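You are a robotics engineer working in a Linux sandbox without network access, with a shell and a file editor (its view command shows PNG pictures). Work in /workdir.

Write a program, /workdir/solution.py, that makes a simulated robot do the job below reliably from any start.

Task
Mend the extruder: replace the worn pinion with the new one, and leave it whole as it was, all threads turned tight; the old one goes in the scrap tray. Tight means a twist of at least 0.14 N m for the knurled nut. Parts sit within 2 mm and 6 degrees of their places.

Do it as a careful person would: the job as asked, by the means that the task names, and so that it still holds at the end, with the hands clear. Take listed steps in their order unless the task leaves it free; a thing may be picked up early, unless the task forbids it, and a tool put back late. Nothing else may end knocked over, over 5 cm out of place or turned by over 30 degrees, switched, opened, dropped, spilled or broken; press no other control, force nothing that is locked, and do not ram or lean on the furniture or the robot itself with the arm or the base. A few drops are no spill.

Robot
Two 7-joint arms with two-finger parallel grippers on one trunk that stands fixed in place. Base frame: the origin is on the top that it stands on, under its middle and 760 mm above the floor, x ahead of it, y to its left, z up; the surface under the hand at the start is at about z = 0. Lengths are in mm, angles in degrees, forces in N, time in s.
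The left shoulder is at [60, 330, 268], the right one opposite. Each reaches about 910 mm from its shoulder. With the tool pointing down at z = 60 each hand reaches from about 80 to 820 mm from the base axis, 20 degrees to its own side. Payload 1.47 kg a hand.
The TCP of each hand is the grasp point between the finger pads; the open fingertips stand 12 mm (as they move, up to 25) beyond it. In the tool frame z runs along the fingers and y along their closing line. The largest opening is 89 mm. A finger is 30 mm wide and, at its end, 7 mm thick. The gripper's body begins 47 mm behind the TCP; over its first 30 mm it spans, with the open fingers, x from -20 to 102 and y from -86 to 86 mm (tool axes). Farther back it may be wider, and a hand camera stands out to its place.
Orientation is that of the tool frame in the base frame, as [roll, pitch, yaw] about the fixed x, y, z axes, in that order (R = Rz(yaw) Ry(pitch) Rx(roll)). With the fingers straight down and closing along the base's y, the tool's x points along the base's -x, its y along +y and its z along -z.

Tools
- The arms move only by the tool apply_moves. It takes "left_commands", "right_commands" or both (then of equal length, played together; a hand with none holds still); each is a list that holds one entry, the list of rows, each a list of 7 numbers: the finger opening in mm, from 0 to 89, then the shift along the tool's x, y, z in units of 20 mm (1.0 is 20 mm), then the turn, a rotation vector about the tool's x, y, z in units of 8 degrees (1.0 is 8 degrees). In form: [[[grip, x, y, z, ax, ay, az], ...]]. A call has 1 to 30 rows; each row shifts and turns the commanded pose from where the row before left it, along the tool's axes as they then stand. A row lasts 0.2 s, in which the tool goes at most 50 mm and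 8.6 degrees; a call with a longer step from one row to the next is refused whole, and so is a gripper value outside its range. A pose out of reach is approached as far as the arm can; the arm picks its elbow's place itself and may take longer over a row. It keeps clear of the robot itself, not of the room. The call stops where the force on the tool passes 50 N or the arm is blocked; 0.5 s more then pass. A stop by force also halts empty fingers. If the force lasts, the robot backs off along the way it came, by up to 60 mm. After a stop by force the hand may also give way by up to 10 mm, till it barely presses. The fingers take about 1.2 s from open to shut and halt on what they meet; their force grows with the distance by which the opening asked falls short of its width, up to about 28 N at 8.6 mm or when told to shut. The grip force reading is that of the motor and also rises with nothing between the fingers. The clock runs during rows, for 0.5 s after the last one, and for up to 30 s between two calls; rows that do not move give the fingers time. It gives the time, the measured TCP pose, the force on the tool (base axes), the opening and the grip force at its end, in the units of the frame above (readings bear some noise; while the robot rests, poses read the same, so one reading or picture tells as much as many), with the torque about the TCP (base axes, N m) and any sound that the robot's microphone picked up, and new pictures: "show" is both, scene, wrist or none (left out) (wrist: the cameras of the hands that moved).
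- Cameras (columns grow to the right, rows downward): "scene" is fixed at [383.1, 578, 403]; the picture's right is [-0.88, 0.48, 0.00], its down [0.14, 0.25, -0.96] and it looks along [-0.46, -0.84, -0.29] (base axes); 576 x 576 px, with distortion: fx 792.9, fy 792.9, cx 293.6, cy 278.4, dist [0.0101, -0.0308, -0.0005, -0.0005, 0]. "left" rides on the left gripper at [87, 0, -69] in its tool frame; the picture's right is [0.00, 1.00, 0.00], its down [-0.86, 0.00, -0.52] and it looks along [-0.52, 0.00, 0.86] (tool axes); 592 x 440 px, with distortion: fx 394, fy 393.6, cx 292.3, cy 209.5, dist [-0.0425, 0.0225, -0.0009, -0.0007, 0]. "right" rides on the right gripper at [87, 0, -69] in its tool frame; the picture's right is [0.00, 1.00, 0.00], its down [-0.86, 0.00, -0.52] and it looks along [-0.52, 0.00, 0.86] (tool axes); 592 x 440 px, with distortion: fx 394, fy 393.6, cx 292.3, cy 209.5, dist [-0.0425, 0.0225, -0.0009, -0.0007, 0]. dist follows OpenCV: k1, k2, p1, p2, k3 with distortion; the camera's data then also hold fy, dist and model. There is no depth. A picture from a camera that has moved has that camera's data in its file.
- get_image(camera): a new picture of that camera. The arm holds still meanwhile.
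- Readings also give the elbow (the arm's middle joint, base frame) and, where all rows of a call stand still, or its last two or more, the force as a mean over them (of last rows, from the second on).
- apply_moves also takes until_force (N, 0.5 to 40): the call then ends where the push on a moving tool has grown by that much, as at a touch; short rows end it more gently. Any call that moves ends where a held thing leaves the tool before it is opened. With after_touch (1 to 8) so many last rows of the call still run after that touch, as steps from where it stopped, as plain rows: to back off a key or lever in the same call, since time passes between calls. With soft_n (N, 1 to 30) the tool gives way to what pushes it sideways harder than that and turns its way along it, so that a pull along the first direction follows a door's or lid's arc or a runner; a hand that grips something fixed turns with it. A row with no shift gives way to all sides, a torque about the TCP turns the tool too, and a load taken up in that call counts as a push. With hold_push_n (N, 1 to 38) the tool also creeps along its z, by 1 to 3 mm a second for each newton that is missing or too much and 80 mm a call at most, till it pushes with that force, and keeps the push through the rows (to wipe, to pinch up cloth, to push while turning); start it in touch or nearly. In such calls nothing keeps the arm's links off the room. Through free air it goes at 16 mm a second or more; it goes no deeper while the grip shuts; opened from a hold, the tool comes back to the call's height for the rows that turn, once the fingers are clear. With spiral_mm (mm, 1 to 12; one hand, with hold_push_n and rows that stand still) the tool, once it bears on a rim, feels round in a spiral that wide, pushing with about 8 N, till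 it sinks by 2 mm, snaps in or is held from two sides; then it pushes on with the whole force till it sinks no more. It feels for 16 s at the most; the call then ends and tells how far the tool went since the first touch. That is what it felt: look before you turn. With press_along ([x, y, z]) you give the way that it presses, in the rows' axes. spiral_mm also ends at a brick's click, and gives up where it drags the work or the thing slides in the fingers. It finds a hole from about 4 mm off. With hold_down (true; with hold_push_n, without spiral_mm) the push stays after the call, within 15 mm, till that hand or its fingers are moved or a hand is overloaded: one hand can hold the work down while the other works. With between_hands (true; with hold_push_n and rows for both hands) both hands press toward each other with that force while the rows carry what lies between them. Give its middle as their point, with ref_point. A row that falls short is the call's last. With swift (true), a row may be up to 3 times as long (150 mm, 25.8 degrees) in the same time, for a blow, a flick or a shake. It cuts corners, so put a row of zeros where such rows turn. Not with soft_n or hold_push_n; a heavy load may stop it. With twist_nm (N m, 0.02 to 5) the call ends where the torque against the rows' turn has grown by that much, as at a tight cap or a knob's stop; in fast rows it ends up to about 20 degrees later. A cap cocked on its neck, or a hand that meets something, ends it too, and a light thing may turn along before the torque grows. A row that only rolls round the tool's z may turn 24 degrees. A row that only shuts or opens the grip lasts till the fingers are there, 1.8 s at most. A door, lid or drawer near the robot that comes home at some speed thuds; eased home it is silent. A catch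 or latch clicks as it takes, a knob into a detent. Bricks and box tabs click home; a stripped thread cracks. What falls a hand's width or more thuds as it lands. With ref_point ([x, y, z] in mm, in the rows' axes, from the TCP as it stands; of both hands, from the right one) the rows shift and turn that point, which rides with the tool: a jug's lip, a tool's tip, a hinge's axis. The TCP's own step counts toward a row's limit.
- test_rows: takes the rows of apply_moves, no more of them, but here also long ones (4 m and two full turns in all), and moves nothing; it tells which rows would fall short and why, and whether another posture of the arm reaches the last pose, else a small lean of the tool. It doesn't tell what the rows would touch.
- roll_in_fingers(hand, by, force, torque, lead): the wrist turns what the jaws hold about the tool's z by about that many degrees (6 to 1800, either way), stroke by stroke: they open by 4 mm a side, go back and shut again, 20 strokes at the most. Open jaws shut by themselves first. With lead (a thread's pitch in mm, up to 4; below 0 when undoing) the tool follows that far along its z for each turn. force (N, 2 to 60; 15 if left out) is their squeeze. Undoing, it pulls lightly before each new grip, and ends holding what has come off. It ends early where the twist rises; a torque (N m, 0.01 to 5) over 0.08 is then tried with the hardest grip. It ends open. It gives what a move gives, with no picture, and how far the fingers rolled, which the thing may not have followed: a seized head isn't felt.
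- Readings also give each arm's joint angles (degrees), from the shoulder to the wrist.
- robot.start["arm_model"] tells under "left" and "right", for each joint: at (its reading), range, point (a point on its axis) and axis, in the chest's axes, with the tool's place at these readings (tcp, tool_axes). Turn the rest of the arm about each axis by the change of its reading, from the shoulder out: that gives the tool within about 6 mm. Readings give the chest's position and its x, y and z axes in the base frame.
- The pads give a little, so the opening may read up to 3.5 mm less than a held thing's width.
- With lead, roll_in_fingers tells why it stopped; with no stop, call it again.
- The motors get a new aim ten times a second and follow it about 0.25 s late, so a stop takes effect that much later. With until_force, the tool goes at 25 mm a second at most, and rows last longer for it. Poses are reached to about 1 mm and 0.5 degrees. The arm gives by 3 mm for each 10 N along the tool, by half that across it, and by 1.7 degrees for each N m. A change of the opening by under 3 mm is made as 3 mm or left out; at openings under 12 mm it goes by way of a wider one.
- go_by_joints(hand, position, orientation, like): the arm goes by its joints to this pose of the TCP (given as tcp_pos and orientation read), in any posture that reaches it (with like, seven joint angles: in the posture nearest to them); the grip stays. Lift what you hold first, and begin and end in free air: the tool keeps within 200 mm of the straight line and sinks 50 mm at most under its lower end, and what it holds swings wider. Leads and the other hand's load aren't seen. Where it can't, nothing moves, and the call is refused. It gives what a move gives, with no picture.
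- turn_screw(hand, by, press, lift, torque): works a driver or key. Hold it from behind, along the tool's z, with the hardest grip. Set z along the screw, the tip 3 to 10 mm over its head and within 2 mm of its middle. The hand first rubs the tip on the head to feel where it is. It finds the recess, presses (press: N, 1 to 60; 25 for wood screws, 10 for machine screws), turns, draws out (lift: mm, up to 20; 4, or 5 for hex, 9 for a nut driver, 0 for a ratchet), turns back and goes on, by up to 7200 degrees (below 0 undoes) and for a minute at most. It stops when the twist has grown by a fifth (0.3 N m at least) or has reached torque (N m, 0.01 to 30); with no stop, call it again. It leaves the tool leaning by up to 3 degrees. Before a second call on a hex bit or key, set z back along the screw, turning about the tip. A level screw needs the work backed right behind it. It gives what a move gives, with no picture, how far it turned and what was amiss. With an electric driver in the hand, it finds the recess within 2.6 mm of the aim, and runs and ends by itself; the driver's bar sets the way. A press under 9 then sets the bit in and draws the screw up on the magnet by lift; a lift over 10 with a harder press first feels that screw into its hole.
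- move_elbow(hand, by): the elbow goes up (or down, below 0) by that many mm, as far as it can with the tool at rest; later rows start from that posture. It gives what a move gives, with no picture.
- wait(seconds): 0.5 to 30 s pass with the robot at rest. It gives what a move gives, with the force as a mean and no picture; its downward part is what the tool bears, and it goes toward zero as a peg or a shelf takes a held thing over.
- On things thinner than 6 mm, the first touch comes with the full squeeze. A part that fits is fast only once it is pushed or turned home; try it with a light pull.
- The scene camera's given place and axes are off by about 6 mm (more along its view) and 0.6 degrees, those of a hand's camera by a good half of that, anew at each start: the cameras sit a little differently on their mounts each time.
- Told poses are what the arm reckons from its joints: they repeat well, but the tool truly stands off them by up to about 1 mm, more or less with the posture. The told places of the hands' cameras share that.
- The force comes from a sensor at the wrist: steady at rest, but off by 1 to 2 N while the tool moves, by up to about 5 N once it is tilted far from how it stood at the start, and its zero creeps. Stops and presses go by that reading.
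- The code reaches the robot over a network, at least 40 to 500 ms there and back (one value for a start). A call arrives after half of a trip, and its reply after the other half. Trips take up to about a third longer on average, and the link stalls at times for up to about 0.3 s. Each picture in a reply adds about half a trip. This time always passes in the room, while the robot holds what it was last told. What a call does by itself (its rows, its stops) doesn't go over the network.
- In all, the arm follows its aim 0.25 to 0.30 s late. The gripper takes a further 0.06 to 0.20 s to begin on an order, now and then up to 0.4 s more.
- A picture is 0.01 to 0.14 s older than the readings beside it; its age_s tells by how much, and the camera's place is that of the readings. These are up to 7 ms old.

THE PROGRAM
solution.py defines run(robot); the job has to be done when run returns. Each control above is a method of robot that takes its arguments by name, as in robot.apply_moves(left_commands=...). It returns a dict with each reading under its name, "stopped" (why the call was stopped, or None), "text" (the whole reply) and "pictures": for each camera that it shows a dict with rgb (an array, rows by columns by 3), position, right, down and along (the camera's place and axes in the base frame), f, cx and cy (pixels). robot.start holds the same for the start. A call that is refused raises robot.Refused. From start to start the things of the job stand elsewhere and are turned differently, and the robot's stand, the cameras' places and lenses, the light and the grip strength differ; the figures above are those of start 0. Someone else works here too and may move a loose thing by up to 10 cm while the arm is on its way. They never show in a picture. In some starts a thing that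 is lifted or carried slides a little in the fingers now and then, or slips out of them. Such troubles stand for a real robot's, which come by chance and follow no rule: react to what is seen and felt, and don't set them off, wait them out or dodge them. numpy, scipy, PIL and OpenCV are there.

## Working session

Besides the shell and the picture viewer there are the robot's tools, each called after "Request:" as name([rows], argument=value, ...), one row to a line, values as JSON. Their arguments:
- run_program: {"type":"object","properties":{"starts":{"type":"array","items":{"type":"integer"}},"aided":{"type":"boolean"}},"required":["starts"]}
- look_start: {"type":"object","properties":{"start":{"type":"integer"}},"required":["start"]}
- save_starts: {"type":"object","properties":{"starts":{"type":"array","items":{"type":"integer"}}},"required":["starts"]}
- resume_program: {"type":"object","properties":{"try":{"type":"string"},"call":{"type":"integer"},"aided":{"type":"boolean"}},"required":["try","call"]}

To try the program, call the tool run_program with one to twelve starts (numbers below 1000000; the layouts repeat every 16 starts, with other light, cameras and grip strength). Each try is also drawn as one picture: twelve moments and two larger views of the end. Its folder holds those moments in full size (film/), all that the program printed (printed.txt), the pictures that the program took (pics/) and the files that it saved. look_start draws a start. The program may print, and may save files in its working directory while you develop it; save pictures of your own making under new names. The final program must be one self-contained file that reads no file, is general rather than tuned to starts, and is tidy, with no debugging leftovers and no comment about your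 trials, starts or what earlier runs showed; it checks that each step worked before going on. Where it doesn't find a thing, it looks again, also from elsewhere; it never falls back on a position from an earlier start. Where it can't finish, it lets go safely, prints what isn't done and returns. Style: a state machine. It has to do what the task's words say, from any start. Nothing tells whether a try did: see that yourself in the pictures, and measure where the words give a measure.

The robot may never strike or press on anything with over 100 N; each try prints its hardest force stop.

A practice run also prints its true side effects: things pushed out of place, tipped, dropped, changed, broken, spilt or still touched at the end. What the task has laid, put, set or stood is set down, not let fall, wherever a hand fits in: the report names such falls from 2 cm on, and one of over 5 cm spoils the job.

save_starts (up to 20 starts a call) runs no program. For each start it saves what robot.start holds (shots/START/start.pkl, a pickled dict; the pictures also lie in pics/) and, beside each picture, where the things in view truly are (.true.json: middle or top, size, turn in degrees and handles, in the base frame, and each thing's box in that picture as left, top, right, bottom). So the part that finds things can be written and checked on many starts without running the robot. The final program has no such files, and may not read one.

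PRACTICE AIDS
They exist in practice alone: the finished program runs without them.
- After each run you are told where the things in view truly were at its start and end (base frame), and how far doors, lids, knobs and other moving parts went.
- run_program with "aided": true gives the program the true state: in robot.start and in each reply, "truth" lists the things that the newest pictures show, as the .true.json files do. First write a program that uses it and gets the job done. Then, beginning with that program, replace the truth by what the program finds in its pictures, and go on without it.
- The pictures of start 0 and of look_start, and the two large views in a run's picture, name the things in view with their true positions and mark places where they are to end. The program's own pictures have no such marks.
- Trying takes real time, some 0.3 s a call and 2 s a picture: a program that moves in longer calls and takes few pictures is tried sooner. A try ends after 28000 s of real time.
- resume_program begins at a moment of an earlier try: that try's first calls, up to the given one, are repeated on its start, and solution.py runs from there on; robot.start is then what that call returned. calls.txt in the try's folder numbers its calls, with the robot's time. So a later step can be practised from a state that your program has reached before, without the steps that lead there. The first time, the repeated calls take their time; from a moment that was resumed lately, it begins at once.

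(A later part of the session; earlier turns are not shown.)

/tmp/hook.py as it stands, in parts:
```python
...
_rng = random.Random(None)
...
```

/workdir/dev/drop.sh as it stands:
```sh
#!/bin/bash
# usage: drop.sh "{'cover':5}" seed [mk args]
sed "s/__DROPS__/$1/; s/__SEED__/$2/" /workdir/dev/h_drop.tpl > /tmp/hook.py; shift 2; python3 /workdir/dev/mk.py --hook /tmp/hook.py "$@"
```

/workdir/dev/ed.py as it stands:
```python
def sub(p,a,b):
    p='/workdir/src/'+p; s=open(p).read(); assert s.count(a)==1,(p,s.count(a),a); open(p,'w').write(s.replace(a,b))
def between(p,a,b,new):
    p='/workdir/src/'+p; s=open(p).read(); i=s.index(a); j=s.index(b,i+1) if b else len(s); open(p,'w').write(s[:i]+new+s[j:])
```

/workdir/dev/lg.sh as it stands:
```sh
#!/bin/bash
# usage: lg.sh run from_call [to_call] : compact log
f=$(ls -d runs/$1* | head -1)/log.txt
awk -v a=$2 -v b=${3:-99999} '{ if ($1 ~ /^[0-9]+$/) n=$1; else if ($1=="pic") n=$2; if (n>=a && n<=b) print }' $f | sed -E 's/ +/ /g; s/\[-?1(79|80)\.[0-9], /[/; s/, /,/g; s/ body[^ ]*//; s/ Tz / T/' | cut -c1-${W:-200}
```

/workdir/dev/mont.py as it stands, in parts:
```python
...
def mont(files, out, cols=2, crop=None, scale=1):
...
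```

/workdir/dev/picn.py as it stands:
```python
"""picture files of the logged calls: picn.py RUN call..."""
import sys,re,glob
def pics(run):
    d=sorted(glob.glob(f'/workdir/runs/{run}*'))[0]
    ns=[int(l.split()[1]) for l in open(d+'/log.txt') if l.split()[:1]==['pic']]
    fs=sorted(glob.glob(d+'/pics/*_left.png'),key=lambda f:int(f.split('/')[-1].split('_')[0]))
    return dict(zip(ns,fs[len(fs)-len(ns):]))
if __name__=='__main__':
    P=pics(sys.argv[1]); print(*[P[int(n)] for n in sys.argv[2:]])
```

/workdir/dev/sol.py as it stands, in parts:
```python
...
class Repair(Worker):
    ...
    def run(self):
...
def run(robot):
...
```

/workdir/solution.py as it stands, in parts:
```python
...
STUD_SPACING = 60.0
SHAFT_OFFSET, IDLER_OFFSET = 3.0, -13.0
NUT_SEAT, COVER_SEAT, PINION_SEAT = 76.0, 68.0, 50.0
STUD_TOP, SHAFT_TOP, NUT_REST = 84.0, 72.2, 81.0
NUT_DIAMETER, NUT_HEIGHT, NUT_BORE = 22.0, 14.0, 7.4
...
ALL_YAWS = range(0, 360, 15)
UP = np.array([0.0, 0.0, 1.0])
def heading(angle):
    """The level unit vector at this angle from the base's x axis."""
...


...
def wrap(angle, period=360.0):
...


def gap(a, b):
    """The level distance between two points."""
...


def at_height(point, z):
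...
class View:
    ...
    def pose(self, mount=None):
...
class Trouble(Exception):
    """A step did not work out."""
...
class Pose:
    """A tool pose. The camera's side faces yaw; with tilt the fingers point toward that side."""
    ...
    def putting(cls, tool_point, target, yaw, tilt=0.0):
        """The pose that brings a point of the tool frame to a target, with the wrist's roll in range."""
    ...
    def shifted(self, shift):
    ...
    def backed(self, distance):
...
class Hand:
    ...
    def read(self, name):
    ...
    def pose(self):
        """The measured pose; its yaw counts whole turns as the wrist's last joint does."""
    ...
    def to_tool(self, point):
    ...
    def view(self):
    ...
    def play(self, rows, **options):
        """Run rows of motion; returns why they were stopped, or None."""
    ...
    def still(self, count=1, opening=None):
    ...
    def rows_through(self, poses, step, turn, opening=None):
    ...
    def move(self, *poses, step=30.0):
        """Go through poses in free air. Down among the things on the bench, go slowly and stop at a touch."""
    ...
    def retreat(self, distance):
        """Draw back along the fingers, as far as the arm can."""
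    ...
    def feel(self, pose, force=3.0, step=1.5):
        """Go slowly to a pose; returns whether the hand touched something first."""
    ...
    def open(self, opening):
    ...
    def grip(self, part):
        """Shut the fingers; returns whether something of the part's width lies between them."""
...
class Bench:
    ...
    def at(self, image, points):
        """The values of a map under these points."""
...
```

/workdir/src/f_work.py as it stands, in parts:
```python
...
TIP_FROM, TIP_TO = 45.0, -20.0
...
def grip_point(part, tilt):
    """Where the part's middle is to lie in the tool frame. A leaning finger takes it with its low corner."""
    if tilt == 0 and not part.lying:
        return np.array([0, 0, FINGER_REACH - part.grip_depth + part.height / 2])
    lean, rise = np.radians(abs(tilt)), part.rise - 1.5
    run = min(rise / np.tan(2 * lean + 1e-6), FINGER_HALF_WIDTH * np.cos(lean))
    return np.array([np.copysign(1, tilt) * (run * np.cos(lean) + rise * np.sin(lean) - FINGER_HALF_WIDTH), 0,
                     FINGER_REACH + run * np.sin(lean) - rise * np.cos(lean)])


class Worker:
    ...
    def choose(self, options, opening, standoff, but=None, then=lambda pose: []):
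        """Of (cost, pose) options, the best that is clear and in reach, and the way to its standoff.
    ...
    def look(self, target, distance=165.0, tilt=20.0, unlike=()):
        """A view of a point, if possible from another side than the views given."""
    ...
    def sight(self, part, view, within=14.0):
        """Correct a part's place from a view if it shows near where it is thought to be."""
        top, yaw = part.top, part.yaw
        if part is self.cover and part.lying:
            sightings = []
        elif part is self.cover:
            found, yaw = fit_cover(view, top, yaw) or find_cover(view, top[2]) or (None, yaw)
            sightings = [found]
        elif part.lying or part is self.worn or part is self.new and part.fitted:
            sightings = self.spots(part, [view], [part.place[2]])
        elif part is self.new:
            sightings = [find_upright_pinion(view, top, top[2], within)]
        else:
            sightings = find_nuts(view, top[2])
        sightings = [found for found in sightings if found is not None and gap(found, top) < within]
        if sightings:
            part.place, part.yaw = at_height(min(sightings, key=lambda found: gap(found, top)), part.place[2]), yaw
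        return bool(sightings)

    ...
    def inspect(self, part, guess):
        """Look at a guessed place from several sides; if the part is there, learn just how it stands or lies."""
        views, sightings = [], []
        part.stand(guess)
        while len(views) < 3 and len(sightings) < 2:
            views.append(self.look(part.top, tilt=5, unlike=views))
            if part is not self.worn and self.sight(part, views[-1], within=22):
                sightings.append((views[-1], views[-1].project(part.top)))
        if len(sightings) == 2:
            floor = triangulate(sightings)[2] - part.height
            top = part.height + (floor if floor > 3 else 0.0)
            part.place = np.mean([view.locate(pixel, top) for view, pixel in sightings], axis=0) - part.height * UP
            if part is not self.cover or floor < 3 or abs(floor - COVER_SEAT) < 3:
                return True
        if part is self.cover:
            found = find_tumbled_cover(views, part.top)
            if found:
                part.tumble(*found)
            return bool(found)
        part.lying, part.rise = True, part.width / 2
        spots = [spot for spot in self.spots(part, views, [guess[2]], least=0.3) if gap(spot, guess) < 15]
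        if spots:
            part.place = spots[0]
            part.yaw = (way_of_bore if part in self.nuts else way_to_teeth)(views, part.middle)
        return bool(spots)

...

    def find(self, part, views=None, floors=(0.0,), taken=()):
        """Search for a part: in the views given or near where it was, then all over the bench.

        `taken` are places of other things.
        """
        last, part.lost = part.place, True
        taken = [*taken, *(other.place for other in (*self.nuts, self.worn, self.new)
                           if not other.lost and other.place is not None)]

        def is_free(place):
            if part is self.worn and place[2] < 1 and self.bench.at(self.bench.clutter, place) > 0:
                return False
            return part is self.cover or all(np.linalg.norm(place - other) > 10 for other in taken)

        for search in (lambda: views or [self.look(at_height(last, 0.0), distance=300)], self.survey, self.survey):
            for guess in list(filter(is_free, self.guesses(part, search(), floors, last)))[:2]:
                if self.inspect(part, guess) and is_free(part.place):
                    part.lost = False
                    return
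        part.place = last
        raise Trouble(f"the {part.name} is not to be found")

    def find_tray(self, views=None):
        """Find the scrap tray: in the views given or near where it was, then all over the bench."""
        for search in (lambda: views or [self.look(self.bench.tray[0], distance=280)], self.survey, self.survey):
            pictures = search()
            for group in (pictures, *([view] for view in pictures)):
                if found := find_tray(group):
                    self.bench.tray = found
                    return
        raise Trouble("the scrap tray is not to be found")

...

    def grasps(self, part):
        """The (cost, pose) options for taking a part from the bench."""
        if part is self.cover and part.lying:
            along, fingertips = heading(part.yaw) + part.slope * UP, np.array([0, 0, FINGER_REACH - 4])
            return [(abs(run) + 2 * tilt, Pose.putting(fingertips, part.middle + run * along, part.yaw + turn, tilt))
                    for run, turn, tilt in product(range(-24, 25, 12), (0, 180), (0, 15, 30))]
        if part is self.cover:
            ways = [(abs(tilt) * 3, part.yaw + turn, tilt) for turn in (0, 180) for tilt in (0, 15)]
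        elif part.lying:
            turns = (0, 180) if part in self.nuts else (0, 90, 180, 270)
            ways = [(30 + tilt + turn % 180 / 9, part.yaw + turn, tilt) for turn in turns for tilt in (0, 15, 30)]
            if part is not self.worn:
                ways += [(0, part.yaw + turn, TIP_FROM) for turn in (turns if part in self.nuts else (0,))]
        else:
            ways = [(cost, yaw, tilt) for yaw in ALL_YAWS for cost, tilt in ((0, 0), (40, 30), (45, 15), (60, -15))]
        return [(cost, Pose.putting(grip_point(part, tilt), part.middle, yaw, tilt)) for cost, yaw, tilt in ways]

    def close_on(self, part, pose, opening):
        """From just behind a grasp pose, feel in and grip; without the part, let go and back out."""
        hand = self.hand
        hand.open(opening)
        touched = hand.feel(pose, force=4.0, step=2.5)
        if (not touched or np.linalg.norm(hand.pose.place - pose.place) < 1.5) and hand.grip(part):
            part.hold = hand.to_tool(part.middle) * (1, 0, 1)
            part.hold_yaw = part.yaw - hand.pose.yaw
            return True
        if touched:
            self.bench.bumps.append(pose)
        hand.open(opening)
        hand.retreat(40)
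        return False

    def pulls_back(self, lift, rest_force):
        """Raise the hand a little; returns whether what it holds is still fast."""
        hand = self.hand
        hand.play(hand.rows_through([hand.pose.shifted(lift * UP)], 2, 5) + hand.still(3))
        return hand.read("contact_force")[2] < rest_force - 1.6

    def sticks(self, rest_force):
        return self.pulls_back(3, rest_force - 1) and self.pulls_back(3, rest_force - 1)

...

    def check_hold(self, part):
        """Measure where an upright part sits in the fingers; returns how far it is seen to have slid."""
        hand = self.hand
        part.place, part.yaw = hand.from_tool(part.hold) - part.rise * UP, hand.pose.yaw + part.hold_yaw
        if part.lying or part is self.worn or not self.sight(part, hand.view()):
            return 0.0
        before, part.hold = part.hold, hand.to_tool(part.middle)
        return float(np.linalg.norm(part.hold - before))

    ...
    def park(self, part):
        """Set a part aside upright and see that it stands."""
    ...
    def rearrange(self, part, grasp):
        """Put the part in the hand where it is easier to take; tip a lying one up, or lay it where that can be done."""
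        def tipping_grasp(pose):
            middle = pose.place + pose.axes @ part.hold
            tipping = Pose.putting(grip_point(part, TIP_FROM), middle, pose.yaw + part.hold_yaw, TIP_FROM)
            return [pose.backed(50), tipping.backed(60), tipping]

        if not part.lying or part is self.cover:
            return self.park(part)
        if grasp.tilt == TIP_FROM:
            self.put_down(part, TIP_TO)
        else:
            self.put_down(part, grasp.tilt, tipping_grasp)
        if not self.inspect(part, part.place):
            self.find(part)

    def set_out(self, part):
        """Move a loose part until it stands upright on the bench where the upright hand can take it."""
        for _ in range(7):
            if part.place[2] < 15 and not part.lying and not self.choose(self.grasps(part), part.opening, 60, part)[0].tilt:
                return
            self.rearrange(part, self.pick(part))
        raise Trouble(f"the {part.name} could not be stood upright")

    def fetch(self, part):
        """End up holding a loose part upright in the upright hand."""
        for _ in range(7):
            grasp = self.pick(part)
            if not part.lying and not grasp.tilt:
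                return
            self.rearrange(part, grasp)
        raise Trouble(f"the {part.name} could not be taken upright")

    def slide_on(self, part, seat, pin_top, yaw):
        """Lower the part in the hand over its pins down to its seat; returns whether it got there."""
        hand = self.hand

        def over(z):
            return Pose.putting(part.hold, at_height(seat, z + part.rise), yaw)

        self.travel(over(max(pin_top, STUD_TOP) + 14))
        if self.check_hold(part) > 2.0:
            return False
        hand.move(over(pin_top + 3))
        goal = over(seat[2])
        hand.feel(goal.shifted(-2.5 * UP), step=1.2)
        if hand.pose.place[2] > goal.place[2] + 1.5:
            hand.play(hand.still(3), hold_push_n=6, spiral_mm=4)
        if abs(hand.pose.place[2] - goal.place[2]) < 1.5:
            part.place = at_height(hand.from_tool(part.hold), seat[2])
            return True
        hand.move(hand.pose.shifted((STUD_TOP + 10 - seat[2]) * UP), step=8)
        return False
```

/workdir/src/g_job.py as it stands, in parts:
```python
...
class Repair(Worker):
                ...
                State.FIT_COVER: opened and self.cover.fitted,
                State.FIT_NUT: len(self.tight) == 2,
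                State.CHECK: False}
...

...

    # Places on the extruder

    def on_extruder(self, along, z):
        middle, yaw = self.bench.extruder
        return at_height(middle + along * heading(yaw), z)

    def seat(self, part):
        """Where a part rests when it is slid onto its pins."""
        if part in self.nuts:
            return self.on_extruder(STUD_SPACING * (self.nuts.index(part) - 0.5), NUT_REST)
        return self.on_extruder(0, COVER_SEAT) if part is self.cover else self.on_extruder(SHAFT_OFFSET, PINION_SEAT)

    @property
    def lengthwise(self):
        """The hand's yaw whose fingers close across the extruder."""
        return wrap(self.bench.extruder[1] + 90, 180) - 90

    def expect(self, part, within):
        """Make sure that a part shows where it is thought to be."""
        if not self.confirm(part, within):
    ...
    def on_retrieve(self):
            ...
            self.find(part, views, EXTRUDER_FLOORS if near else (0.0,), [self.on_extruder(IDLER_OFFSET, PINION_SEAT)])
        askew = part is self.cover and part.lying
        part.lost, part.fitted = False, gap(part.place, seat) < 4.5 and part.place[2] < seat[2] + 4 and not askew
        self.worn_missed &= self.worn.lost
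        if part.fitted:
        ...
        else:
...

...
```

```bash
cd /workdir && sed -i '2i print = lambda *a: LOG("PRINT", *a)' dev/h_drop.tpl && python3 dev/drops.py 029 | uniq -c -f2 | cut -c5-260 | grep -v "no clear pose" | head -70; for s in 128 137 138 141; do grep -m1 -B6 "no clear pose" runs/029_start$s/log.txt | cut -c1-220; echo; done
```

```text
  2 029_start128
  1   call 269 t 480.9 DROP cover I+ C- C- C- C- C- C- 
  1       !!345 on_retrieve Trouble('the cover could not be picked up') C- C- C- C- C- C- 
  1       !!400 on_fit_cover Trouble('the cover could not be picked up') C- C- C- C- C- 
  2 029_start137
  1   call 637 t 769.3 DROP cover cover[277,-157,4]33/0 I+ 
  2 029_start138
  1   call 371 t 703.1 DROP cover cover[178,-104,4]-57/180 I+ C+ C+ 
  1   call 429 t 805.0 DROP cover cover[124,64,12]-102/176 I+L T+ I+ C+ 
  1   call 503 t 934.7 DROP cover cover[168,-104,16]-121/18 I+L T+ I+ C+ 
  1   call 572 t 1064.3 DROP cover cover[146,63,13]-168/14 I+L T+ I+ C+ 
  1   call 633 t 1180.2 DROP cover cover[254,-130,15]-12/90 I+L T+ I+ C+ 
  1   call 706 t 1317.8 DROP cover I+ C- C- C- C- C- C- 
  1       !!783 on_fit_cover Trouble('the cover could not be picked up') C- C- C- C- C- C- 
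  1       !!838 on_fit_cover Trouble('the cover could not be picked up') C- C- 
  2 029_start141
  1   call 440 t 601.7 DROP cover cover[284,-19,4]170/0 I+ C- C- C- C- C+ C+ 
  1   call 527 t 752.4 DROP cover cover[132,-31,73]180/21 I+ C- C- C- C- C- C- 
  1       !!602 on_retrieve Trouble('the cover could not be picked up') C- C- C- C- C- C- 
  1       !!669 on_fit_cover Trouble('the cover could not be picked up') C- C- C- 
    pic 443 
  sight <cover [211.3   7.2   0. ] -91.0 hold [ 0.3  0.1 23. ]>  -> True
    444 792.6  2 [212.2, 5.9, 47.7] [-179.9, -14.8, 89.2] F [0.3, -0.1, 0.7] Tz 0.04 w 42.0 J7 172.2 {'until_force': 7}  
    445 794.8  8 [211.7, 10.1, 34.9] [179.9, -14.9, 88.8] F [0.4, 0.2, 1.5] Tz 0.03 w 42.0 J7 174.0 {'until_force': 4.0}  stopped in row 7 (left hand): the force on the tool changed by as much as was asked; the commanded
    446 796.4  4 [211.4, -0.3, 73.7] [179.9, -14.9, 88.8] F [0.6, -0.1, 0.4] Tz 0.03 w 42.0 J7 168.4   
  close_on <cover [211.3   7.2   0. ] -91.0 hold [ 0.3  0.1 23. ]> P([211.4  10.9  29.5] 89 15) 42.00 -> False
!! choose Trouble('there is no clear pose for the hand')

    680 814.4 T1 11 [312.2, -96.3, 89.8] [179.5, -29.6, -119.7] F [-1.0, 0.2, -0.2] Tz 0.06 w 22.0 J7 53.5   
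    681 816.2  5 [312.6, -98.2, 67.2] [-179.9, -30.1, -119.9] F [-0.9, 0.1, -0.3] Tz 0.06 w 22.0 J7 49.9 {'until_force': 7}  
    pic 682 cover[277,-157,4]33/0 knurle[200,29,7]31/0 knurle[208,-28,7]0/0 wornp[97,-166,13]-51/0
  sight <cover [ 277.7 -157.7    0. ] -147.2 hold [-0.7 -0.  23.1]>  -> True
  inspect <cover [ 277.6 -157.4    0. ] -147.2 hold [-0.7 -0.  23.1]> [ 277.8 -157.     0. ] -> True
  find <cover [ 277.6 -157.4    0. ] -147.2 hold [-0.7 -0.  23.1]> [  ] [0.00 25.00 50.00] [[131.8 -36.1  50. ]] -> None
!! choose Trouble('there is no clear pose for the hand')

    pic 854 
  sight <cover [ 243.6 -132.3    0. ] 148.3 hold [ 1.8  0.1 22.4]>  -> True
    855 1614.5  2 [243.5, -132.8, 43.6] [-179.7, -0.1, 148.3] F [1.3, -0.3, -0.3] Tz -0.01 w 41.9 J7 -99.3 {'until_force': 7}  
    856 1616.9  7 [243.5, -132.6, 32.2] [179.8, 0.0, 148.3] F [0.6, -0.3, 0.1] Tz 0.0 w 41.9 J7 -98.8 {'until_force': 4.0}  stopped in row 7 (left hand): the force on the tool changed by as much as was asked; the command
    857 1618.6  4 [243.5, -132.3, 72.3] [-179.7, -0.1, 148.3] F [1.1, -0.3, -0.5] Tz -0.01 w 41.9 J7 -100.4   
  close_on <cover [ 243.6 -132.3    0. ] 148.3 hold [ 1.8  0.1 22.4]> P([ 243.6 -132.3   26.5] -212 0) 42.00 -> False
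!! choose Trouble('there is no clear pose for the hand')

    pic 700 pinion[132,-20,59]64/0 cover[133,-32,73]-179/21 knurle[162,-142,7]32/0 knurle[199,33,7]46/0 wornp[64,-180,13]-126/0 body[132,-23,45]-90/0 scrap[62,-179,11]-75/0
  sight <cover [132.7 -32.6  68.6] 0.7 hold [ 0.3  0.  21.9]>  -> True
    701 1017.5  2 [133.9, -33.1, 115.5] [179.4, -15.1, -179.1] F [-0.5, 0.0, 0.4] Tz 0.0 w 41.9 J7 -149.0 {'until_force': 7}  
    702 1019.9  8 [130.6, -33.3, 105.2] [-179.8, -14.9, -179.3] F [-0.3, -1.4, -0.6] Tz 0.01 w 41.9 J7 -149.7 {'until_force': 4.0}  stopped in row 7 (left hand): the force on the tool changed by as much as was asked; the
    703 1021.6  4 [141.8, -32.3, 143.9] [-179.8, -14.9, -179.3] F [-0.3, 0.0, 0.0] Tz 0.0 w 41.9 J7 -148.3   
  close_on <cover [132.7 -32.6  68.6] 0.7 hold [ 0.3  0.  21.9]> P([129.  -32.6  98.2] -179 15) 42.00 -> False
!! choose Trouble('there is no clear pose for the hand')
```

```bash
cd /workdir && for a in "029_start128 269 292" "029_start138 706 728" "029_start141 527 550" "029_start141 440 465"; do set -- $a; grep -n "pic " runs/$1/log.txt | awk -v a=$2 -v b=$3 '$3>a && $3<b {printf "%s ",$3}'; echo; done; python3 - <<'E'
import sys,subprocess; sys.path.insert(0,'/workdir/dev')
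from picn import pics
fs=[]
for r,n0 in (('029_start128',269),('029_start138',706),('029_start141',527),('029_start141',440),('029_start137',637)):
    P=pics(r); ns=[n for n in sorted(P) if n>n0][3:6]; fs+=[P[n] for n in ns]
subprocess.run(['python3','dev/mont.py',*fs,'-c','3','-s','0.7'])
E
```

```text
274 277 281 286 289 
711 714 717 723 727 
532 535 542 544 
445 448 451 456 459 
```

View /tmp/m.png

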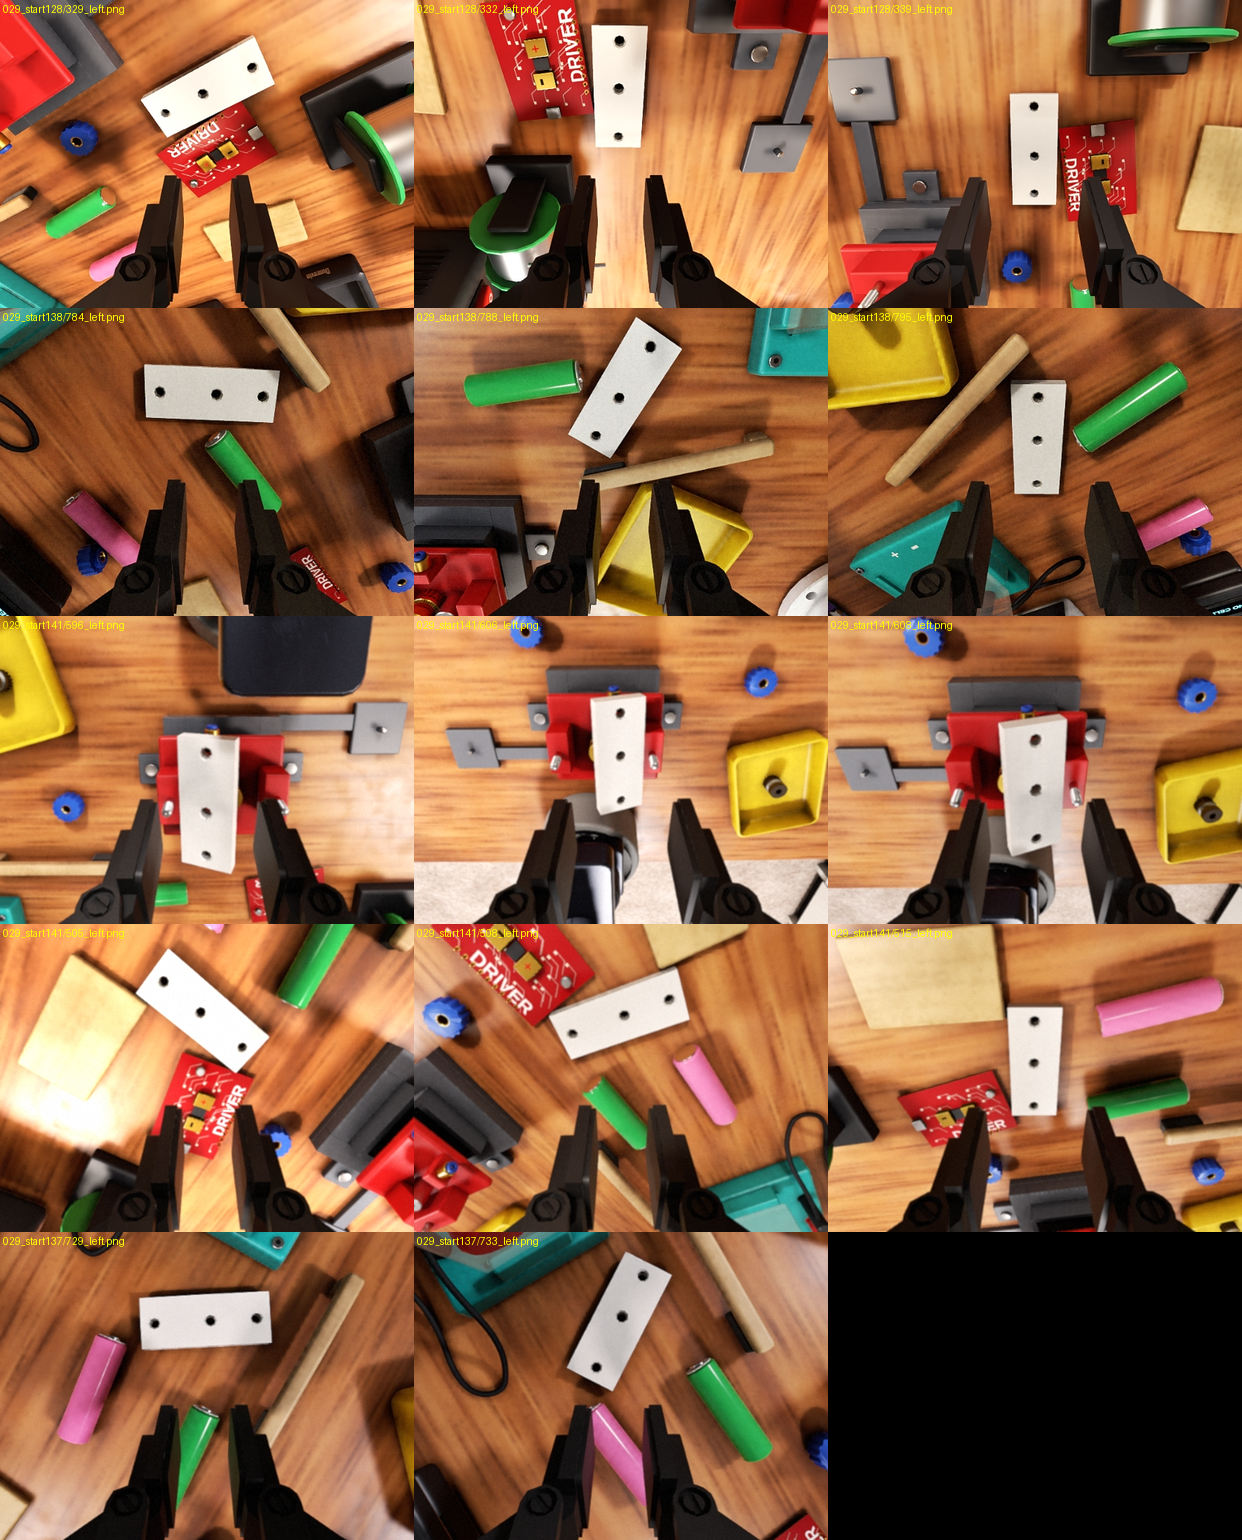

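```bash
cd /workdir && grep "^==\|^!! on\|^##" runs/029_start137/log.txt | uniq -c -w 14| head -30 | cut -c1-170;  grep "^==\|^!! on\|^##" runs/029_start141/log.txt | head -18 | cut -c1-170; grep "^==" runs/025_start137/log.txt | tr '\n' ' '
```

```text
      1 == on_get_ready call 0 t 0
      1 == on_survey call 2 t 8.3
      1 == on_set_out call 40 t 61.1
      2 == on_undo_nut call 42 t 61.1
      1 == on_lift_cover call 162 t 320.8
      1 == on_scrap_worn call 183 t 355.5
      1 == on_fit_pinion call 204 t 386.2
      1 !! on_fit_pinion Slipped('the new pinion slipped out of the fingers')
      1 == on_recover call 218 t 407.9
      1 == on_retrieve call 220 t 411.0
      1 == on_fit_pinion call 581 t 701.8
      1 == on_fit_cover call 615 t 742.2
      1 ## DROP cover at [177.9 -42.4 130.7] t 769.3
      1 !! on_fit_cover Slipped('the cover slipped out of the fingers (hook)')
      1 == on_recover call 637 t 769.3
      1 == on_retrieve call 639 t 772.4
      1 !! on_retrieve Trouble('there is no clear pose for the hand')
      1 == on_recover call 682 t 816.2
      1 == on_fit_cover call 683 t 818.5
      1 !! on_fit_cover Trouble('there is no clear pose for the hand')
      1 == on_recover call 684 t 819.9
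      1 == on_fit_cover call 685 t 821.6
      1 !! on_fit_cover Trouble('there is no clear pose for the hand')
      1 == on_recover call 685 t 821.6
      1 == on_fit_cover call 686 t 823.2
      1 !! on_fit_cover Trouble('there is no clear pose for the hand')
      1 == on_recover call 686 t 823.2
      1 == on_fit_cover call 687 t 824.9
      1 !! on_fit_cover Trouble('there is no clear pose for the hand')
      1 == on_recover call 687 t 824.9
== on_get_ready call 0 t 0
== on_survey call 2 t 8.6
== on_set_out call 41 t 70.6
== on_undo_nut call 234 t 179.3
== on_undo_nut call 295 t 316.1
== on_lift_cover call 353 t 451.0
== on_scrap_worn call 374 t 488.8
== on_fit_pinion call 395 t 523.4
== on_fit_cover call 417 t 561.8
## DROP cover at [180.6 -16.5 124.3] t 601.7
!! on_fit_cover Slipped('the cover slipped out of the fingers (hook)')
== on_recover call 440 t 601.7
== on_retrieve call 442 t 605.0
== on_fit_cover call 460 t 640.6
## DROP cover at [144.5 -15.2 124.8] t 752.4
!! on_fit_cover Slipped('the cover slipped out of the fingers (hook)')
== on_recover call 527 t 752.4
== on_retrieve call 529 t 755.8
== on_get_ready call 0 t 0 == on_survey call 2 t 8.3 == on_set_out call 42 t 63.9 == on_undo_nut call 50 t 63.9 == on_undo_nut call 110 t 195.0 == on_lift_cover call 168 t 329.5 == on_scrap_worn call 189 t 363.9 == on_fit_pinion call 210 t 396.5 == on_fit_cover call 232 t 431.5 == on_fit_nut call 254 t 483.1 == on_fit_nut call 329 t 645.3 == on_check call 400 t 804.3 
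```

```bash
cd /workdir && W=250 dev/lg.sh 029_start137 204 620 | grep -v "^ *choose\|^ *[0-9]\+ .*J7 [-0-9.]* *\({'until_force': 7}\)\? *$" | cut -c1-210 | sed -E "s/ (cover|knurle|wornp|scrap|body)\[[^ ]*//g" | head -120
```

```text
 pic 204
 sight <worn pinion [ 97. -165. 4.] 44.9 hold [-0.5 -0. 25. ]> 25 -> True
 confirm <worn pinion [ 97. -165. 4.] 44.9 hold [-0.5 -0. 25. ]> 25 -> True
 on_scrap_worn -> State.FIT_PINION
== on_fit_pinion call 204 t 386.2
 pic 209 pinion[161,97,9]-98/0
 sight <new pinion [160.8 96.6 0. ] 0.0 hold None> -> True
 pic 211 pinion[161,97,9]-98/0
 sight <new pinion [161.3 96.4 0. ] 0.0 hold None> -> True
 213 401.4 8 [161.8,96.2,32.5] [0.1,-60.2] F [-0.4,0.1,0.0] T0.01 w 28.8 J7 -4.6 {'until_force': 4.0} 
 close_on <new pinion [161.3 96.4 0. ] 0.0 hold [-0.2 0. 24. ]> P([161.3 96.4 33. ] -60 0) 28.00 -> True
 pic 215 pinion[161,97,9]-98/0
 sight <new pinion [161.6 97. 0. ] 0.0 hold [-0.2 0. 24. ]> -> True
 check_hold <new pinion [161.6 97. 0. ] 0.0 hold [-0.5 -0.1 24. ]> -> 0.33
 pick <new pinion [161.6 97. 0. ] 0.0 hold [-0.5 -0.1 24. ]> -> P([161.3 96.4 33. ] -60 0)
 218 407.9 T1 10 [136.0,-9.1,139.3] [0.1,-86.6] F [-0.4,0.2,0.2] T0.01 w 0.0 J7 -17.0 {'heard': 'thud'} stopped in row 9 (left hand): the held thing left the tool; the commanded pose is now the measured one
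!! slide_on Slipped('the new pinion slipped out of the fingers')
!! on_fit_pinion Slipped('the new pinion slipped out of the fingers')
== on_recover call 218 t 407.9
 on_recover -> State.RETRIEVE
== on_retrieve call 220 t 411.0
 pic 223 pinion[101,191,8]-17/90
 sight <new pinion [133. -20.3 50. ] 90.1 hold [-0.5 -0.1 24. ]> -> False
 pic 226
 sight <new pinion [133. -20.3 50. ] 90.1 hold [-0.5 -0.1 24. ]> -> False
 pic 230
 sight <new pinion [133. -20.3 50. ] 90.1 hold [-0.5 -0.1 24. ]> -> False
 inspect <new pinion [133. -20.3 50. ] 90.1 lying hold [-0.5 -0.1 24. ]> [133. -20.3 50. ] -> False
 pic 233 pinion[101,191,8]-17/90
 pic 236 pinion[101,191,8]-17/90
 pic 239
 guesses <new pinion [135.9 -8.5 115.3] 90.1 lying hold [-0.5 -0.1 24. ]> [ ] [0.00 25.00 50.00] [135.9 -8.5 115.3] -> [[250. 53. 0.]]
 pic 245
 sight <new pinion [250. 53. 0.] 90.1 hold [-0.5 -0.1 24. ]> -> False
 pic 248
 sight <new pinion [250. 53. 0.] 90.1 hold [-0.5 -0.1 24. ]> -> False
 pic 251
 sight <new pinion [250. 53. 0.] 90.1 hold [-0.5 -0.1 24. ]> -> False
 inspect <new pinion [253. 54. 0.] 101.6 lying hold [-0.5 -0.1 24. ]> [250. 53. 0.] -> True
 find <new pinion [253. 54. 0.] 101.6 lying hold [-0.5 -0.1 24. ]> [ ] [0.00 25.00 50.00] [[133. -36.3 50. ]] -> None
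 pic 256
 sight <new pinion [253. 53. 0.] 101.6 lying hold [-0.5 -0.1 24. ]> -> True
 pic 258
 sight <new pinion [254. 51. 0.] 101.6 lying hold [-0.5 -0.1 24. ]> -> True
 260 483.1 8 [247.6,49.2,36.9] [-30.0,11.6] F [-0.2,-0.1,0.6] T0.01 w 28.0 J7 135.2 {'until_force': 4.0} stopped in row 7 (left hand): the force on the tool changed by as much as was asked; the commanded pose n
 close_on <new pinion [254. 51. 0.] 101.6 lying hold [-0.5 -0.1 24. ]> P([250.8 50.3 30.7] 12 30) 28.00 -> False
 pic 265
 sight <new pinion [254. 52. 0.] 101.6 lying hold [-0.5 -0.1 24. ]> -> True
 pic 267
 sight <new pinion [254. 52. 0.] 101.6 lying hold [-0.5 -0.1 24. ]> -> True
 269 497.7 7 [256.5,39.1,36.1] [-45.3,101.7] F [-0.4,0.7,1.0] T-0.04 w 28.0 J7 175.7 {'until_force': 4.0} stopped in row 6 (left hand): the force on the tool changed by as much as was asked; the commanded pose 
 close_on <new pinion [254. 52. 0.] 101.6 lying hold [-0.5 -0.1 24. ]> P([255.4 45.1 29.8] 102 45) 28.00 -> False
 pic 274
 sight <new pinion [254. 53. 0.] 101.6 lying hold [-0.5 -0.1 24. ]> -> True
 pic 276
 sight <new pinion [255. 47. 0.] 101.6 lying hold [-0.5 -0.1 24. ]> -> True
 278 512.3 8 [248.3,45.9,37.1] [-29.9,11.9] F [-0.5,0.1,0.7] T-0.01 w 28.0 J7 135.0 {'until_force': 4.0} stopped in row 7 (left hand): the force on the tool changed by as much as was asked; the commanded pose n
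 close_on <new pinion [255. 47. 0.] 101.6 lying hold [-0.5 -0.1 24. ]> P([251.8 46.3 30.7] 12 30) 28.00 -> False
 pic 283
 sight <new pinion [254. 53. 0.] 101.6 lying hold [-0.5 -0.1 24. ]> -> True
 pic 286 pinion[101,191,8]-17/90
 guesses <new pinion [254. 53. 0.] 101.6 lying hold [-0.5 -0.1 24. ]> [] [0.00] [254. 53. 0.] -> [[100. 192. 0.] [254. 53. 0.] [257. 28. 0.]]
 pic 304 pinion[101,191,8]-17/90
 sight <new pinion [100. 192. 0.] 101.6 hold [-0.5 -0.1 24. ]> -> False
 pic 337 pinion[101,191,8]-17/90
 sight <new pinion [100. 192. 0.] 101.6 hold [-0.5 -0.1 24. ]> -> False
 pic 427 pinion[101,191,8]-17/90
 sight <new pinion [100. 192. 0.] 101.6 hold [-0.5 -0.1 24. ]> -> False
 inspect <new pinion [100. 191. 0.] -105.2 lying hold [-0.5 -0.1 24. ]> [100. 192. 0.] -> True
 find <new pinion [100. 191. 0.] -105.2 lying hold [-0.5 -0.1 24. ]> -> None
 pic 432 pinion[101,191,8]-17/90
 sight <new pinion [101. 193. 0.] -105.2 lying hold [-0.5 -0.1 24. ]> -> True
 pic 434 pinion[101,191,8]-17/90
 sight <new pinion [100. 192. 0.] -105.2 lying hold [-0.5 -0.1 24. ]> -> True
 436 596.0 8 [99.8,192.3,27.4] [0.2,-105.4] F [-0.6,0.1,0.0] T-0.01 w 28.0 J7 124.0 {'until_force': 4.0} 
 close_on <new pinion [100. 192. 0.] -105.2 lying hold [ 0.3 -0. 19.4]> P([100. 192. 26.5] -105 0) 28.00 -> True
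 check_hold <new pinion [ 99.8 192.1 -0. ] -105.2 lying hold [ 0.3 -0. 19.4]> -> 0.00
 pick <new pinion [ 99.8 192.1 -0. ] -105.2 lying hold [ 0.3 -0. 19.4]> -> P([100. 192. 26.5] -105 0)
 514 631.1 12 [286.7,-28.8,27.9] [0.1,-29.9] F [-0.6,0.2,0.3] T-0.01 w 15.2 J7 159.5 {'until_force': 3.0} stopped in row 9 (left hand): the force on the tool changed by as much as was asked; the commanded pose 
 lower <new pinion [286.9 -29. 0. ] -29.7 lying hold [ 0.3 -0. 19.4]> P([286.7 -27.8 27.4] -30 0) [P([ 99.4 191.8 100. ] -105 0) P([286.7 -27.8 100. ] -30 0) P([286.7 -27.8 62.4] -30 0)] 28.00 -> None
 pic 519 pinion[287,-29,8]60/90
 sight <new pinion [286.9 -29. 0. ] -29.7 hold [ 0.3 -0. 19.4]> -> False
 pic 528 pinion[287,-29,8]60/90
 sight <new pinion [286.9 -29. 0. ] -29.7 hold [ 0.3 -0. 19.4]> -> False
 pic 538 pinion[287,-29,8]60/90
 sight <new pinion [286.9 -29. 0. ] -29.7 hold [ 0.3 -0. 19.4]> -> False
 inspect <new pinion [288. -30. 0.] -30.4 lying hold [ 0.3 -0. 19.4]> [286.9 -29. 0. ] -> True
 pic 543 pinion[287,-29,8]60/90
 sight <new pinion [288. -30. 0.] -30.4 lying hold [ 0.3 -0. 19.4]> -> True
 pic 545 pinion[287,-29,8]60/90
 sight <new pinion [289. -30. 0.] -30.4 lying hold [ 0.3 -0. 19.4]> -> True
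 547 671.4 8 [283.1,-25.6,29.8] [-44.9,-30.2] F [-1.1,-0.1,-0.5] T0.07 w 27.6 J7 90.4 {'until_force': 4.0} 
 close_on <new pinion [289. -30. 0.] -30.4 lying hold [-10.2 0. 20.6]> P([282.9 -26.4 29.8] -30 45) 28.00 -> True
 check_hold <new pinion [289.4 -29.3 0. ] -30.4 lying hold [-10.2 0. 20.6]> -> 0.00
 pick <new pinion [289.4 -29.3 0. ] -30.4 lying hold [-10.2 0. 20.6]> -> P([282.9 -26.4 29.8] -30 45)
 560 690.5 12 [154.0,82.8,28.8] [20.0,134.6] F [-0.9,0.0,0.3] T0.02 w 15.6 J7 -4.0 {'until_force': 3.0} stopped in row 9 (left hand): the force on the tool changed by as much as was asked; the commanded pose no
 lower <new pinion [165.7 71. 0. ] -225.5 lying hold [-10.2 0. 20.6]> P([155.2 81.8 29.5] -225 -20) [P([282.5 -25.4 100. ] -30 45) P([146.8 90.2 100. ] -225 -20) P([146.8 90.2 62.4] -225 -20)] 28.00 -> None
 pic 565 pinion[160,76,9]-90/0
 sight <new pinion [160.1 75.7 0. ] -225.5 hold [-10.2 0. 20.6]> -> True
 pic 568 pinion[160,76,9]-90/0
 sight <new pinion [159.4 76.4 0. ] -225.5 hold [-10.2 0. 20.6]> -> True
 inspect <new pinion [159.7 76.1 0. ] -225.5 hold [-10.2 0. 20.6]> [165.7 71. 0. ] -> True
 on_retrieve -> State.FIT_PINION
== on_fit_pinion call 581 t 701.8
 pic 598 pinion[160,76,9]-90/0
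 sight <new pinion [159.6 76.3 0. ] -225.5 hold [-10.2 0. 20.6]> -> True
 pic 600 pinion[160,76,9]-90/0
 sight <new pinion [159.5 76.2 0. ] -225.5 hold [-10.2 0. 20.6]> -> True
 602 721.5 8 [159.2,75.9,32.5] [0.3,-75.3] F [-0.8,0.1,-0.2] T0.0 w 27.6 J7 98.0 {'until_force': 4.0} 
 close_on <new pinion [159.5 76.2 0. ] -225.5 hold [-0. -0. 24.1]> P([159.5 76.2 33. ] -75 0) 28.00 -> True
 pic 604 pinion[159,76,9]-90/0
 sight <new pinion [159. 76.3 0. ] -225.5 hold [-0. -0. 24.1]> -> True
 check_hold <new pinion [159. 76.3 0. ] -225.5 hold [-0.3 0. 24.1]> -> 0.24
 pick <new pinion [159. 76.3 0. ] -225.5 hold [-0.3 0. 24.1]> -> P([159.5 76.2 33. ] -75 0)
 pic 609 pinion[134,-20,106]-105/0
 sight <new pinion [134.2 -19.8 97.6] -240.2 hold [-0.3 0. 24.1]> -> True
 check_hold <new pinion [134.2 -19.8 97.6] -240.2 hold [-0.2 -0.1 24.1]> -> 0.18
 611 733.5 24 [132.4,-20.4,104.5] [0.1,-89.5] F [-0.8,0.6,-0.1] T0.0 w 15.6 J7 112.6 {'until_force': 3.0} stopped in row 5 (left hand): the force on the tool changed by as much as was asked; the commanded pose 
 612 739.1 3 [131.6,-20.3,82.6] [0.1,-89.5] F [-0.7,0.1,0.5] T-0.01 w 15.6 J7 111.0 {'hold_push_n': 6,'spiral_mm': 4} {'the left tool went since the first touch': [-1.0,0.2,-22.0]} stopped in row 3 (left hand):
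 slide_on <new pinion [131.7 -20.1 50. ] -240.2 hold [-0.2 -0.1 24.1]> [133. -20.3 50. ] 72.20 -89.88 -> True
```

```bash
cd /workdir && python3 - <<'E'
import sys; sys.path.insert(0,'dev')
from ed import *
sub('f_work.py','lean, rise = np.radians(abs(tilt)), part.rise - 1.5','lean, rise = np.radians(abs(tilt)), min(part.rise, NUT_DIAMETER / 2) - 1.5')
between('g_job.py','    def on_extruder','    @property\n    def lengthwise','')
sub('f_work.py','''    # Going
''','''    def on_extruder(self, along, z):
        middle, yaw = self.bench.extruder
        return at_height(middle + along * heading(yaw), z)

    def seat(self, part):
        """Where a part rests when it is slid onto its pins."""
        if part in self.nuts:
            return self.on_extruder(STUD_SPACING * (self.nuts.index(part) - 0.5), NUT_REST)
        return self.on_extruder(0, COVER_SEAT) if part is self.cover else self.on_extruder(SHAFT_OFFSET, PINION_SEAT)

    def is_seated(self, part):
        seat = self.seat(part)
        askew = part is self.cover and (part.rise > 7 or abs(wrap(part.yaw - self.bench.extruder[1], 180)) > 8)
        return gap(part.place, seat) < 4.5 and part.place[2] < seat[2] + 4 and not askew

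    # Going
''')
sub('f_work.py','floor < 3 or abs(floor - COVER_SEAT) < 3:','floor < 3 or self.is_seated(part):')
sub('g_job.py','''        askew = part is self.cover and part.lying
        part.lost, part.fitted = False, gap(part.place, seat) < 4.5 and part.place[2] < seat[2] + 4 and not askew
''','''        part.lost, part.fitted = False, self.is_seated(part)
''')
between('f_work.py','    def find(self','    def find_tray','''    def find(self, part, views=None, floors=(0.0,), taken=()):
        """Search for a part: in the views given or near where it was, then all over the bench.

        `taken` are places of other things. What stood on the bench from the outset is looked at last, if at all.
        """
        last, part.lost = part.place, True
        taken = [*taken, *(other.place for other in (*self.nuts, self.worn, self.new)
                           if not other.lost and other.place is not None)]

        def is_free(place, among_clutter):
            if part is self.cover:
                return True
            cluttered = place[2] < 1 and self.bench.at(self.bench.clutter, place) > 0
            return (among_clutter or not cluttered) and all(np.linalg.norm(place - other) > 10 for other in taken)

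        searches = [(lambda: views or [self.look(at_height(last, 0.0), distance=300)], last is None),
                    (self.survey, last is None), (self.survey, part is not self.worn)]
        for search, among_clutter in searches:
            guesses = self.guesses(part, search(), floors, last)
            for guess in [guess for guess in guesses if is_free(guess, among_clutter)][:2]:
                if self.inspect(part, guess) and is_free(part.place, among_clutter):
                    part.lost = False
                    return
        part.place = last
        raise Trouble(f"the {part.name} is not to be found")

''')
between('f_work.py','    def grasps(','    def check_hold','''    def grasps(self, part):
        """The (cost, pose) options for taking a loose part. The cover may be taken anywhere along its length."""
        if part is self.cover:
            along = heading(part.yaw) + part.slope * UP
            return [(3 * tilt + (20 + abs(run) if run else 0),
                     Pose.putting(grip_point(part, tilt), part.middle + run * along, part.yaw + turn, tilt))
                    for run, turn, tilt in product(range(-36, 37, 12), (0, 180), (0, 15, 30))]
        if part.lying:
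            turns = (0, 180) if part in self.nuts else (0, 90, 180, 270)
            ways = [(30 + tilt + turn % 180 / 9, part.yaw + turn, tilt) for turn in turns for tilt in (0, 15, 30)]
            if part is not self.worn:
                ways += [(0, part.yaw + turn, TIP_FROM) for turn in (turns if part in self.nuts else (0,))]
        else:
            ways = [(cost, yaw, tilt) for yaw in ALL_YAWS for cost, tilt in ((0, 0), (40, 30), (45, 15), (60, -15))]
        return [(cost, Pose.putting(grip_point(part, tilt), part.middle, yaw, tilt)) for cost, yaw, tilt in ways]

    def pulls_back(self, lift, rest_force):
        """Raise the hand a little; returns whether what it holds is still fast."""
        hand = self.hand
        hand.play(hand.rows_through([hand.pose.shifted(lift * UP)], 2, 5) + hand.still(3))
        return hand.read("contact_force")[2] < rest_force - 1.6

    def sticks(self, rest_force):
        return self.pulls_back(3, rest_force - 1) and self.pulls_back(3, rest_force - 1)

    def close_on(self, part, pose, opening):
        """From just behind a grasp pose, feel in and grip; without the part, let go and back out.

        The loose cover is gripped however deep the fingers get, and tried with a light pull.
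        """
        hand, anyhow = self.hand, part is self.cover and not part.fitted
        hand.open(opening)
        rest_force = hand.read("contact_force")[2]
        short = hand.feel(pose, force=4.0, step=2.5) and np.linalg.norm(hand.pose.place - pose.place) > 1.5
        if short and anyhow:
            hand.move(hand.pose.backed(1.0))
        if (anyhow or not short) and hand.grip(part):
            part.hold, part.hold_yaw = hand.to_tool(part.middle) * (1, 0, 1), part.yaw - hand.pose.yaw
            if not (anyhow and self.sticks(rest_force)):
                return True
        self.bench.bumps.append(pose)
        hand.open(opening)
        hand.retreat(40)
        return False

    def pick(self, part):
        """Take a loose part, looking at it up to the last moment; a tumbled cover is taken as it was last seen."""
        hand, confirmed = self.hand, False
        for _ in range(6):
            hand.open(part.opening)
            grasp, way = self.choose(self.grasps(part), part.opening, 60, but=part)
            hand.move(*way)
            planned, tool_point = part.place, (part.middle - grasp.place) @ grasp.axes
            blind = confirmed or part is self.cover and part.lying
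            for standoff in (26, 18):
                if not (self.sight(part, hand.view()) or blind) or gap(part.place, planned) > 6:
                    self.find(part)
                    confirmed = gap(part.place, planned) < 2
                    break
                yaw = grasp.yaw + (wrap(part.yaw - grasp.yaw, 180) if part is self.cover else 0)
                grasp = Pose.putting(tool_point, part.middle, yaw, grasp.tilt)
                hand.move(grasp.backed(standoff + max(0, part.rise - 12)))
            else:
                if self.close_on(part, grasp, part.opening):
                    self.check_hold(part)
                    hand.move(hand.pose.shifted(12 * UP), step=10)
                    return grasp
                confirmed = False
                if blind:
                    self.find(part)
        raise Trouble(f"the {part.name} could not be picked up")

''')
sub('f_work.py','''        if not part.lying or part is self.cover:
            return self.park(part)''','''        if part is self.cover:
            part.breadth = part.width
            if self.hand.width < part.width / 2:
                part.hold[1] = (part.width + part.height) / 2
        if part is self.cover or not part.lying:
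            return self.park(part)''')
sub('f_work.py','''tip a lying one up, or lay it where that can be done."""''','''tip a lying one up, or lay it where that can be done.

        A cover held on edge is placed by where its middle will be once it has been nudged flat.
        """''')
between('f_work.py','    def set_out(','    def slide_on','''    def set_out(self, part):
        """Move a loose part until it stands upright on the bench where the upright hand can take it by its middle."""
        for _ in range(7):
            if part.place[2] < 15 and not part.lying:
                grasp, _ = self.choose(self.grasps(part), part.opening, 60, part)
                if not grasp.tilt and gap(grasp.place, part.place) < 1:
                    return
            self.rearrange(part, self.pick(part))
        raise Trouble(f"the {part.name} could not be stood upright")

    def fetch(self, part):
        """End up holding a loose part upright, by its middle, in the upright hand."""
        for _ in range(7):
            grasp = self.pick(part)
            if not part.lying and not grasp.tilt and np.linalg.norm(part.hold - grip_point(part, 0)) < 4:
                return
            self.rearrange(part, grasp)
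        raise Trouble(f"the {part.name} could not be taken upright")

''')
sub('g_job.py','''    # Places on the extruder

''','')
E
python3 - <<'E'
s=open('/workdir/dev/h_drop.tpl').read()
s=s.replace("far = _rng.random() < 0.45","far = _rng.random() < 0.4").replace("_rng.uniform(-10, 75), _rng.uniform(-100, 100)","_rng.uniform(-10, 70), _rng.uniform(-90, 90)").replace("_rng.uniform(124, 135)","_rng.uniform(122, 132)").replace("MOST_SETBACKS = 45","MOST_SETBACKS = 8 + sum(__DROPS__.values())")
open('/workdir/dev/h_drop.tpl','w').write(s)
E
sed -i 's/s\/__DROPS__\/$1\//s\/__DROPS__\/$1\/g/' dev/drop.sh; sed -n 25,50p src/g_job.py | head -5; dev/drop.sh "{'cover':3,'nut':3,'new pinion':2,'worn pinion':2}" 2; grep -n "HOOK=" solution.py | cut -c1-200
```

```text
    GIVE_UP = "leave off safely"
    DONE = "nothing"


class Repair(Worker):
1733:HOOK='import random\nprint = lambda *a: LOG("PRINT", *a)\nMOST_SETBACKS = 8 + sum({\'cover\':3,\'nut\':3,\'new pinion\':2,\'worn pinion\':2}.values())\nDROPS = {\'cover\':3,\'nut\':3,\'new pinion
```

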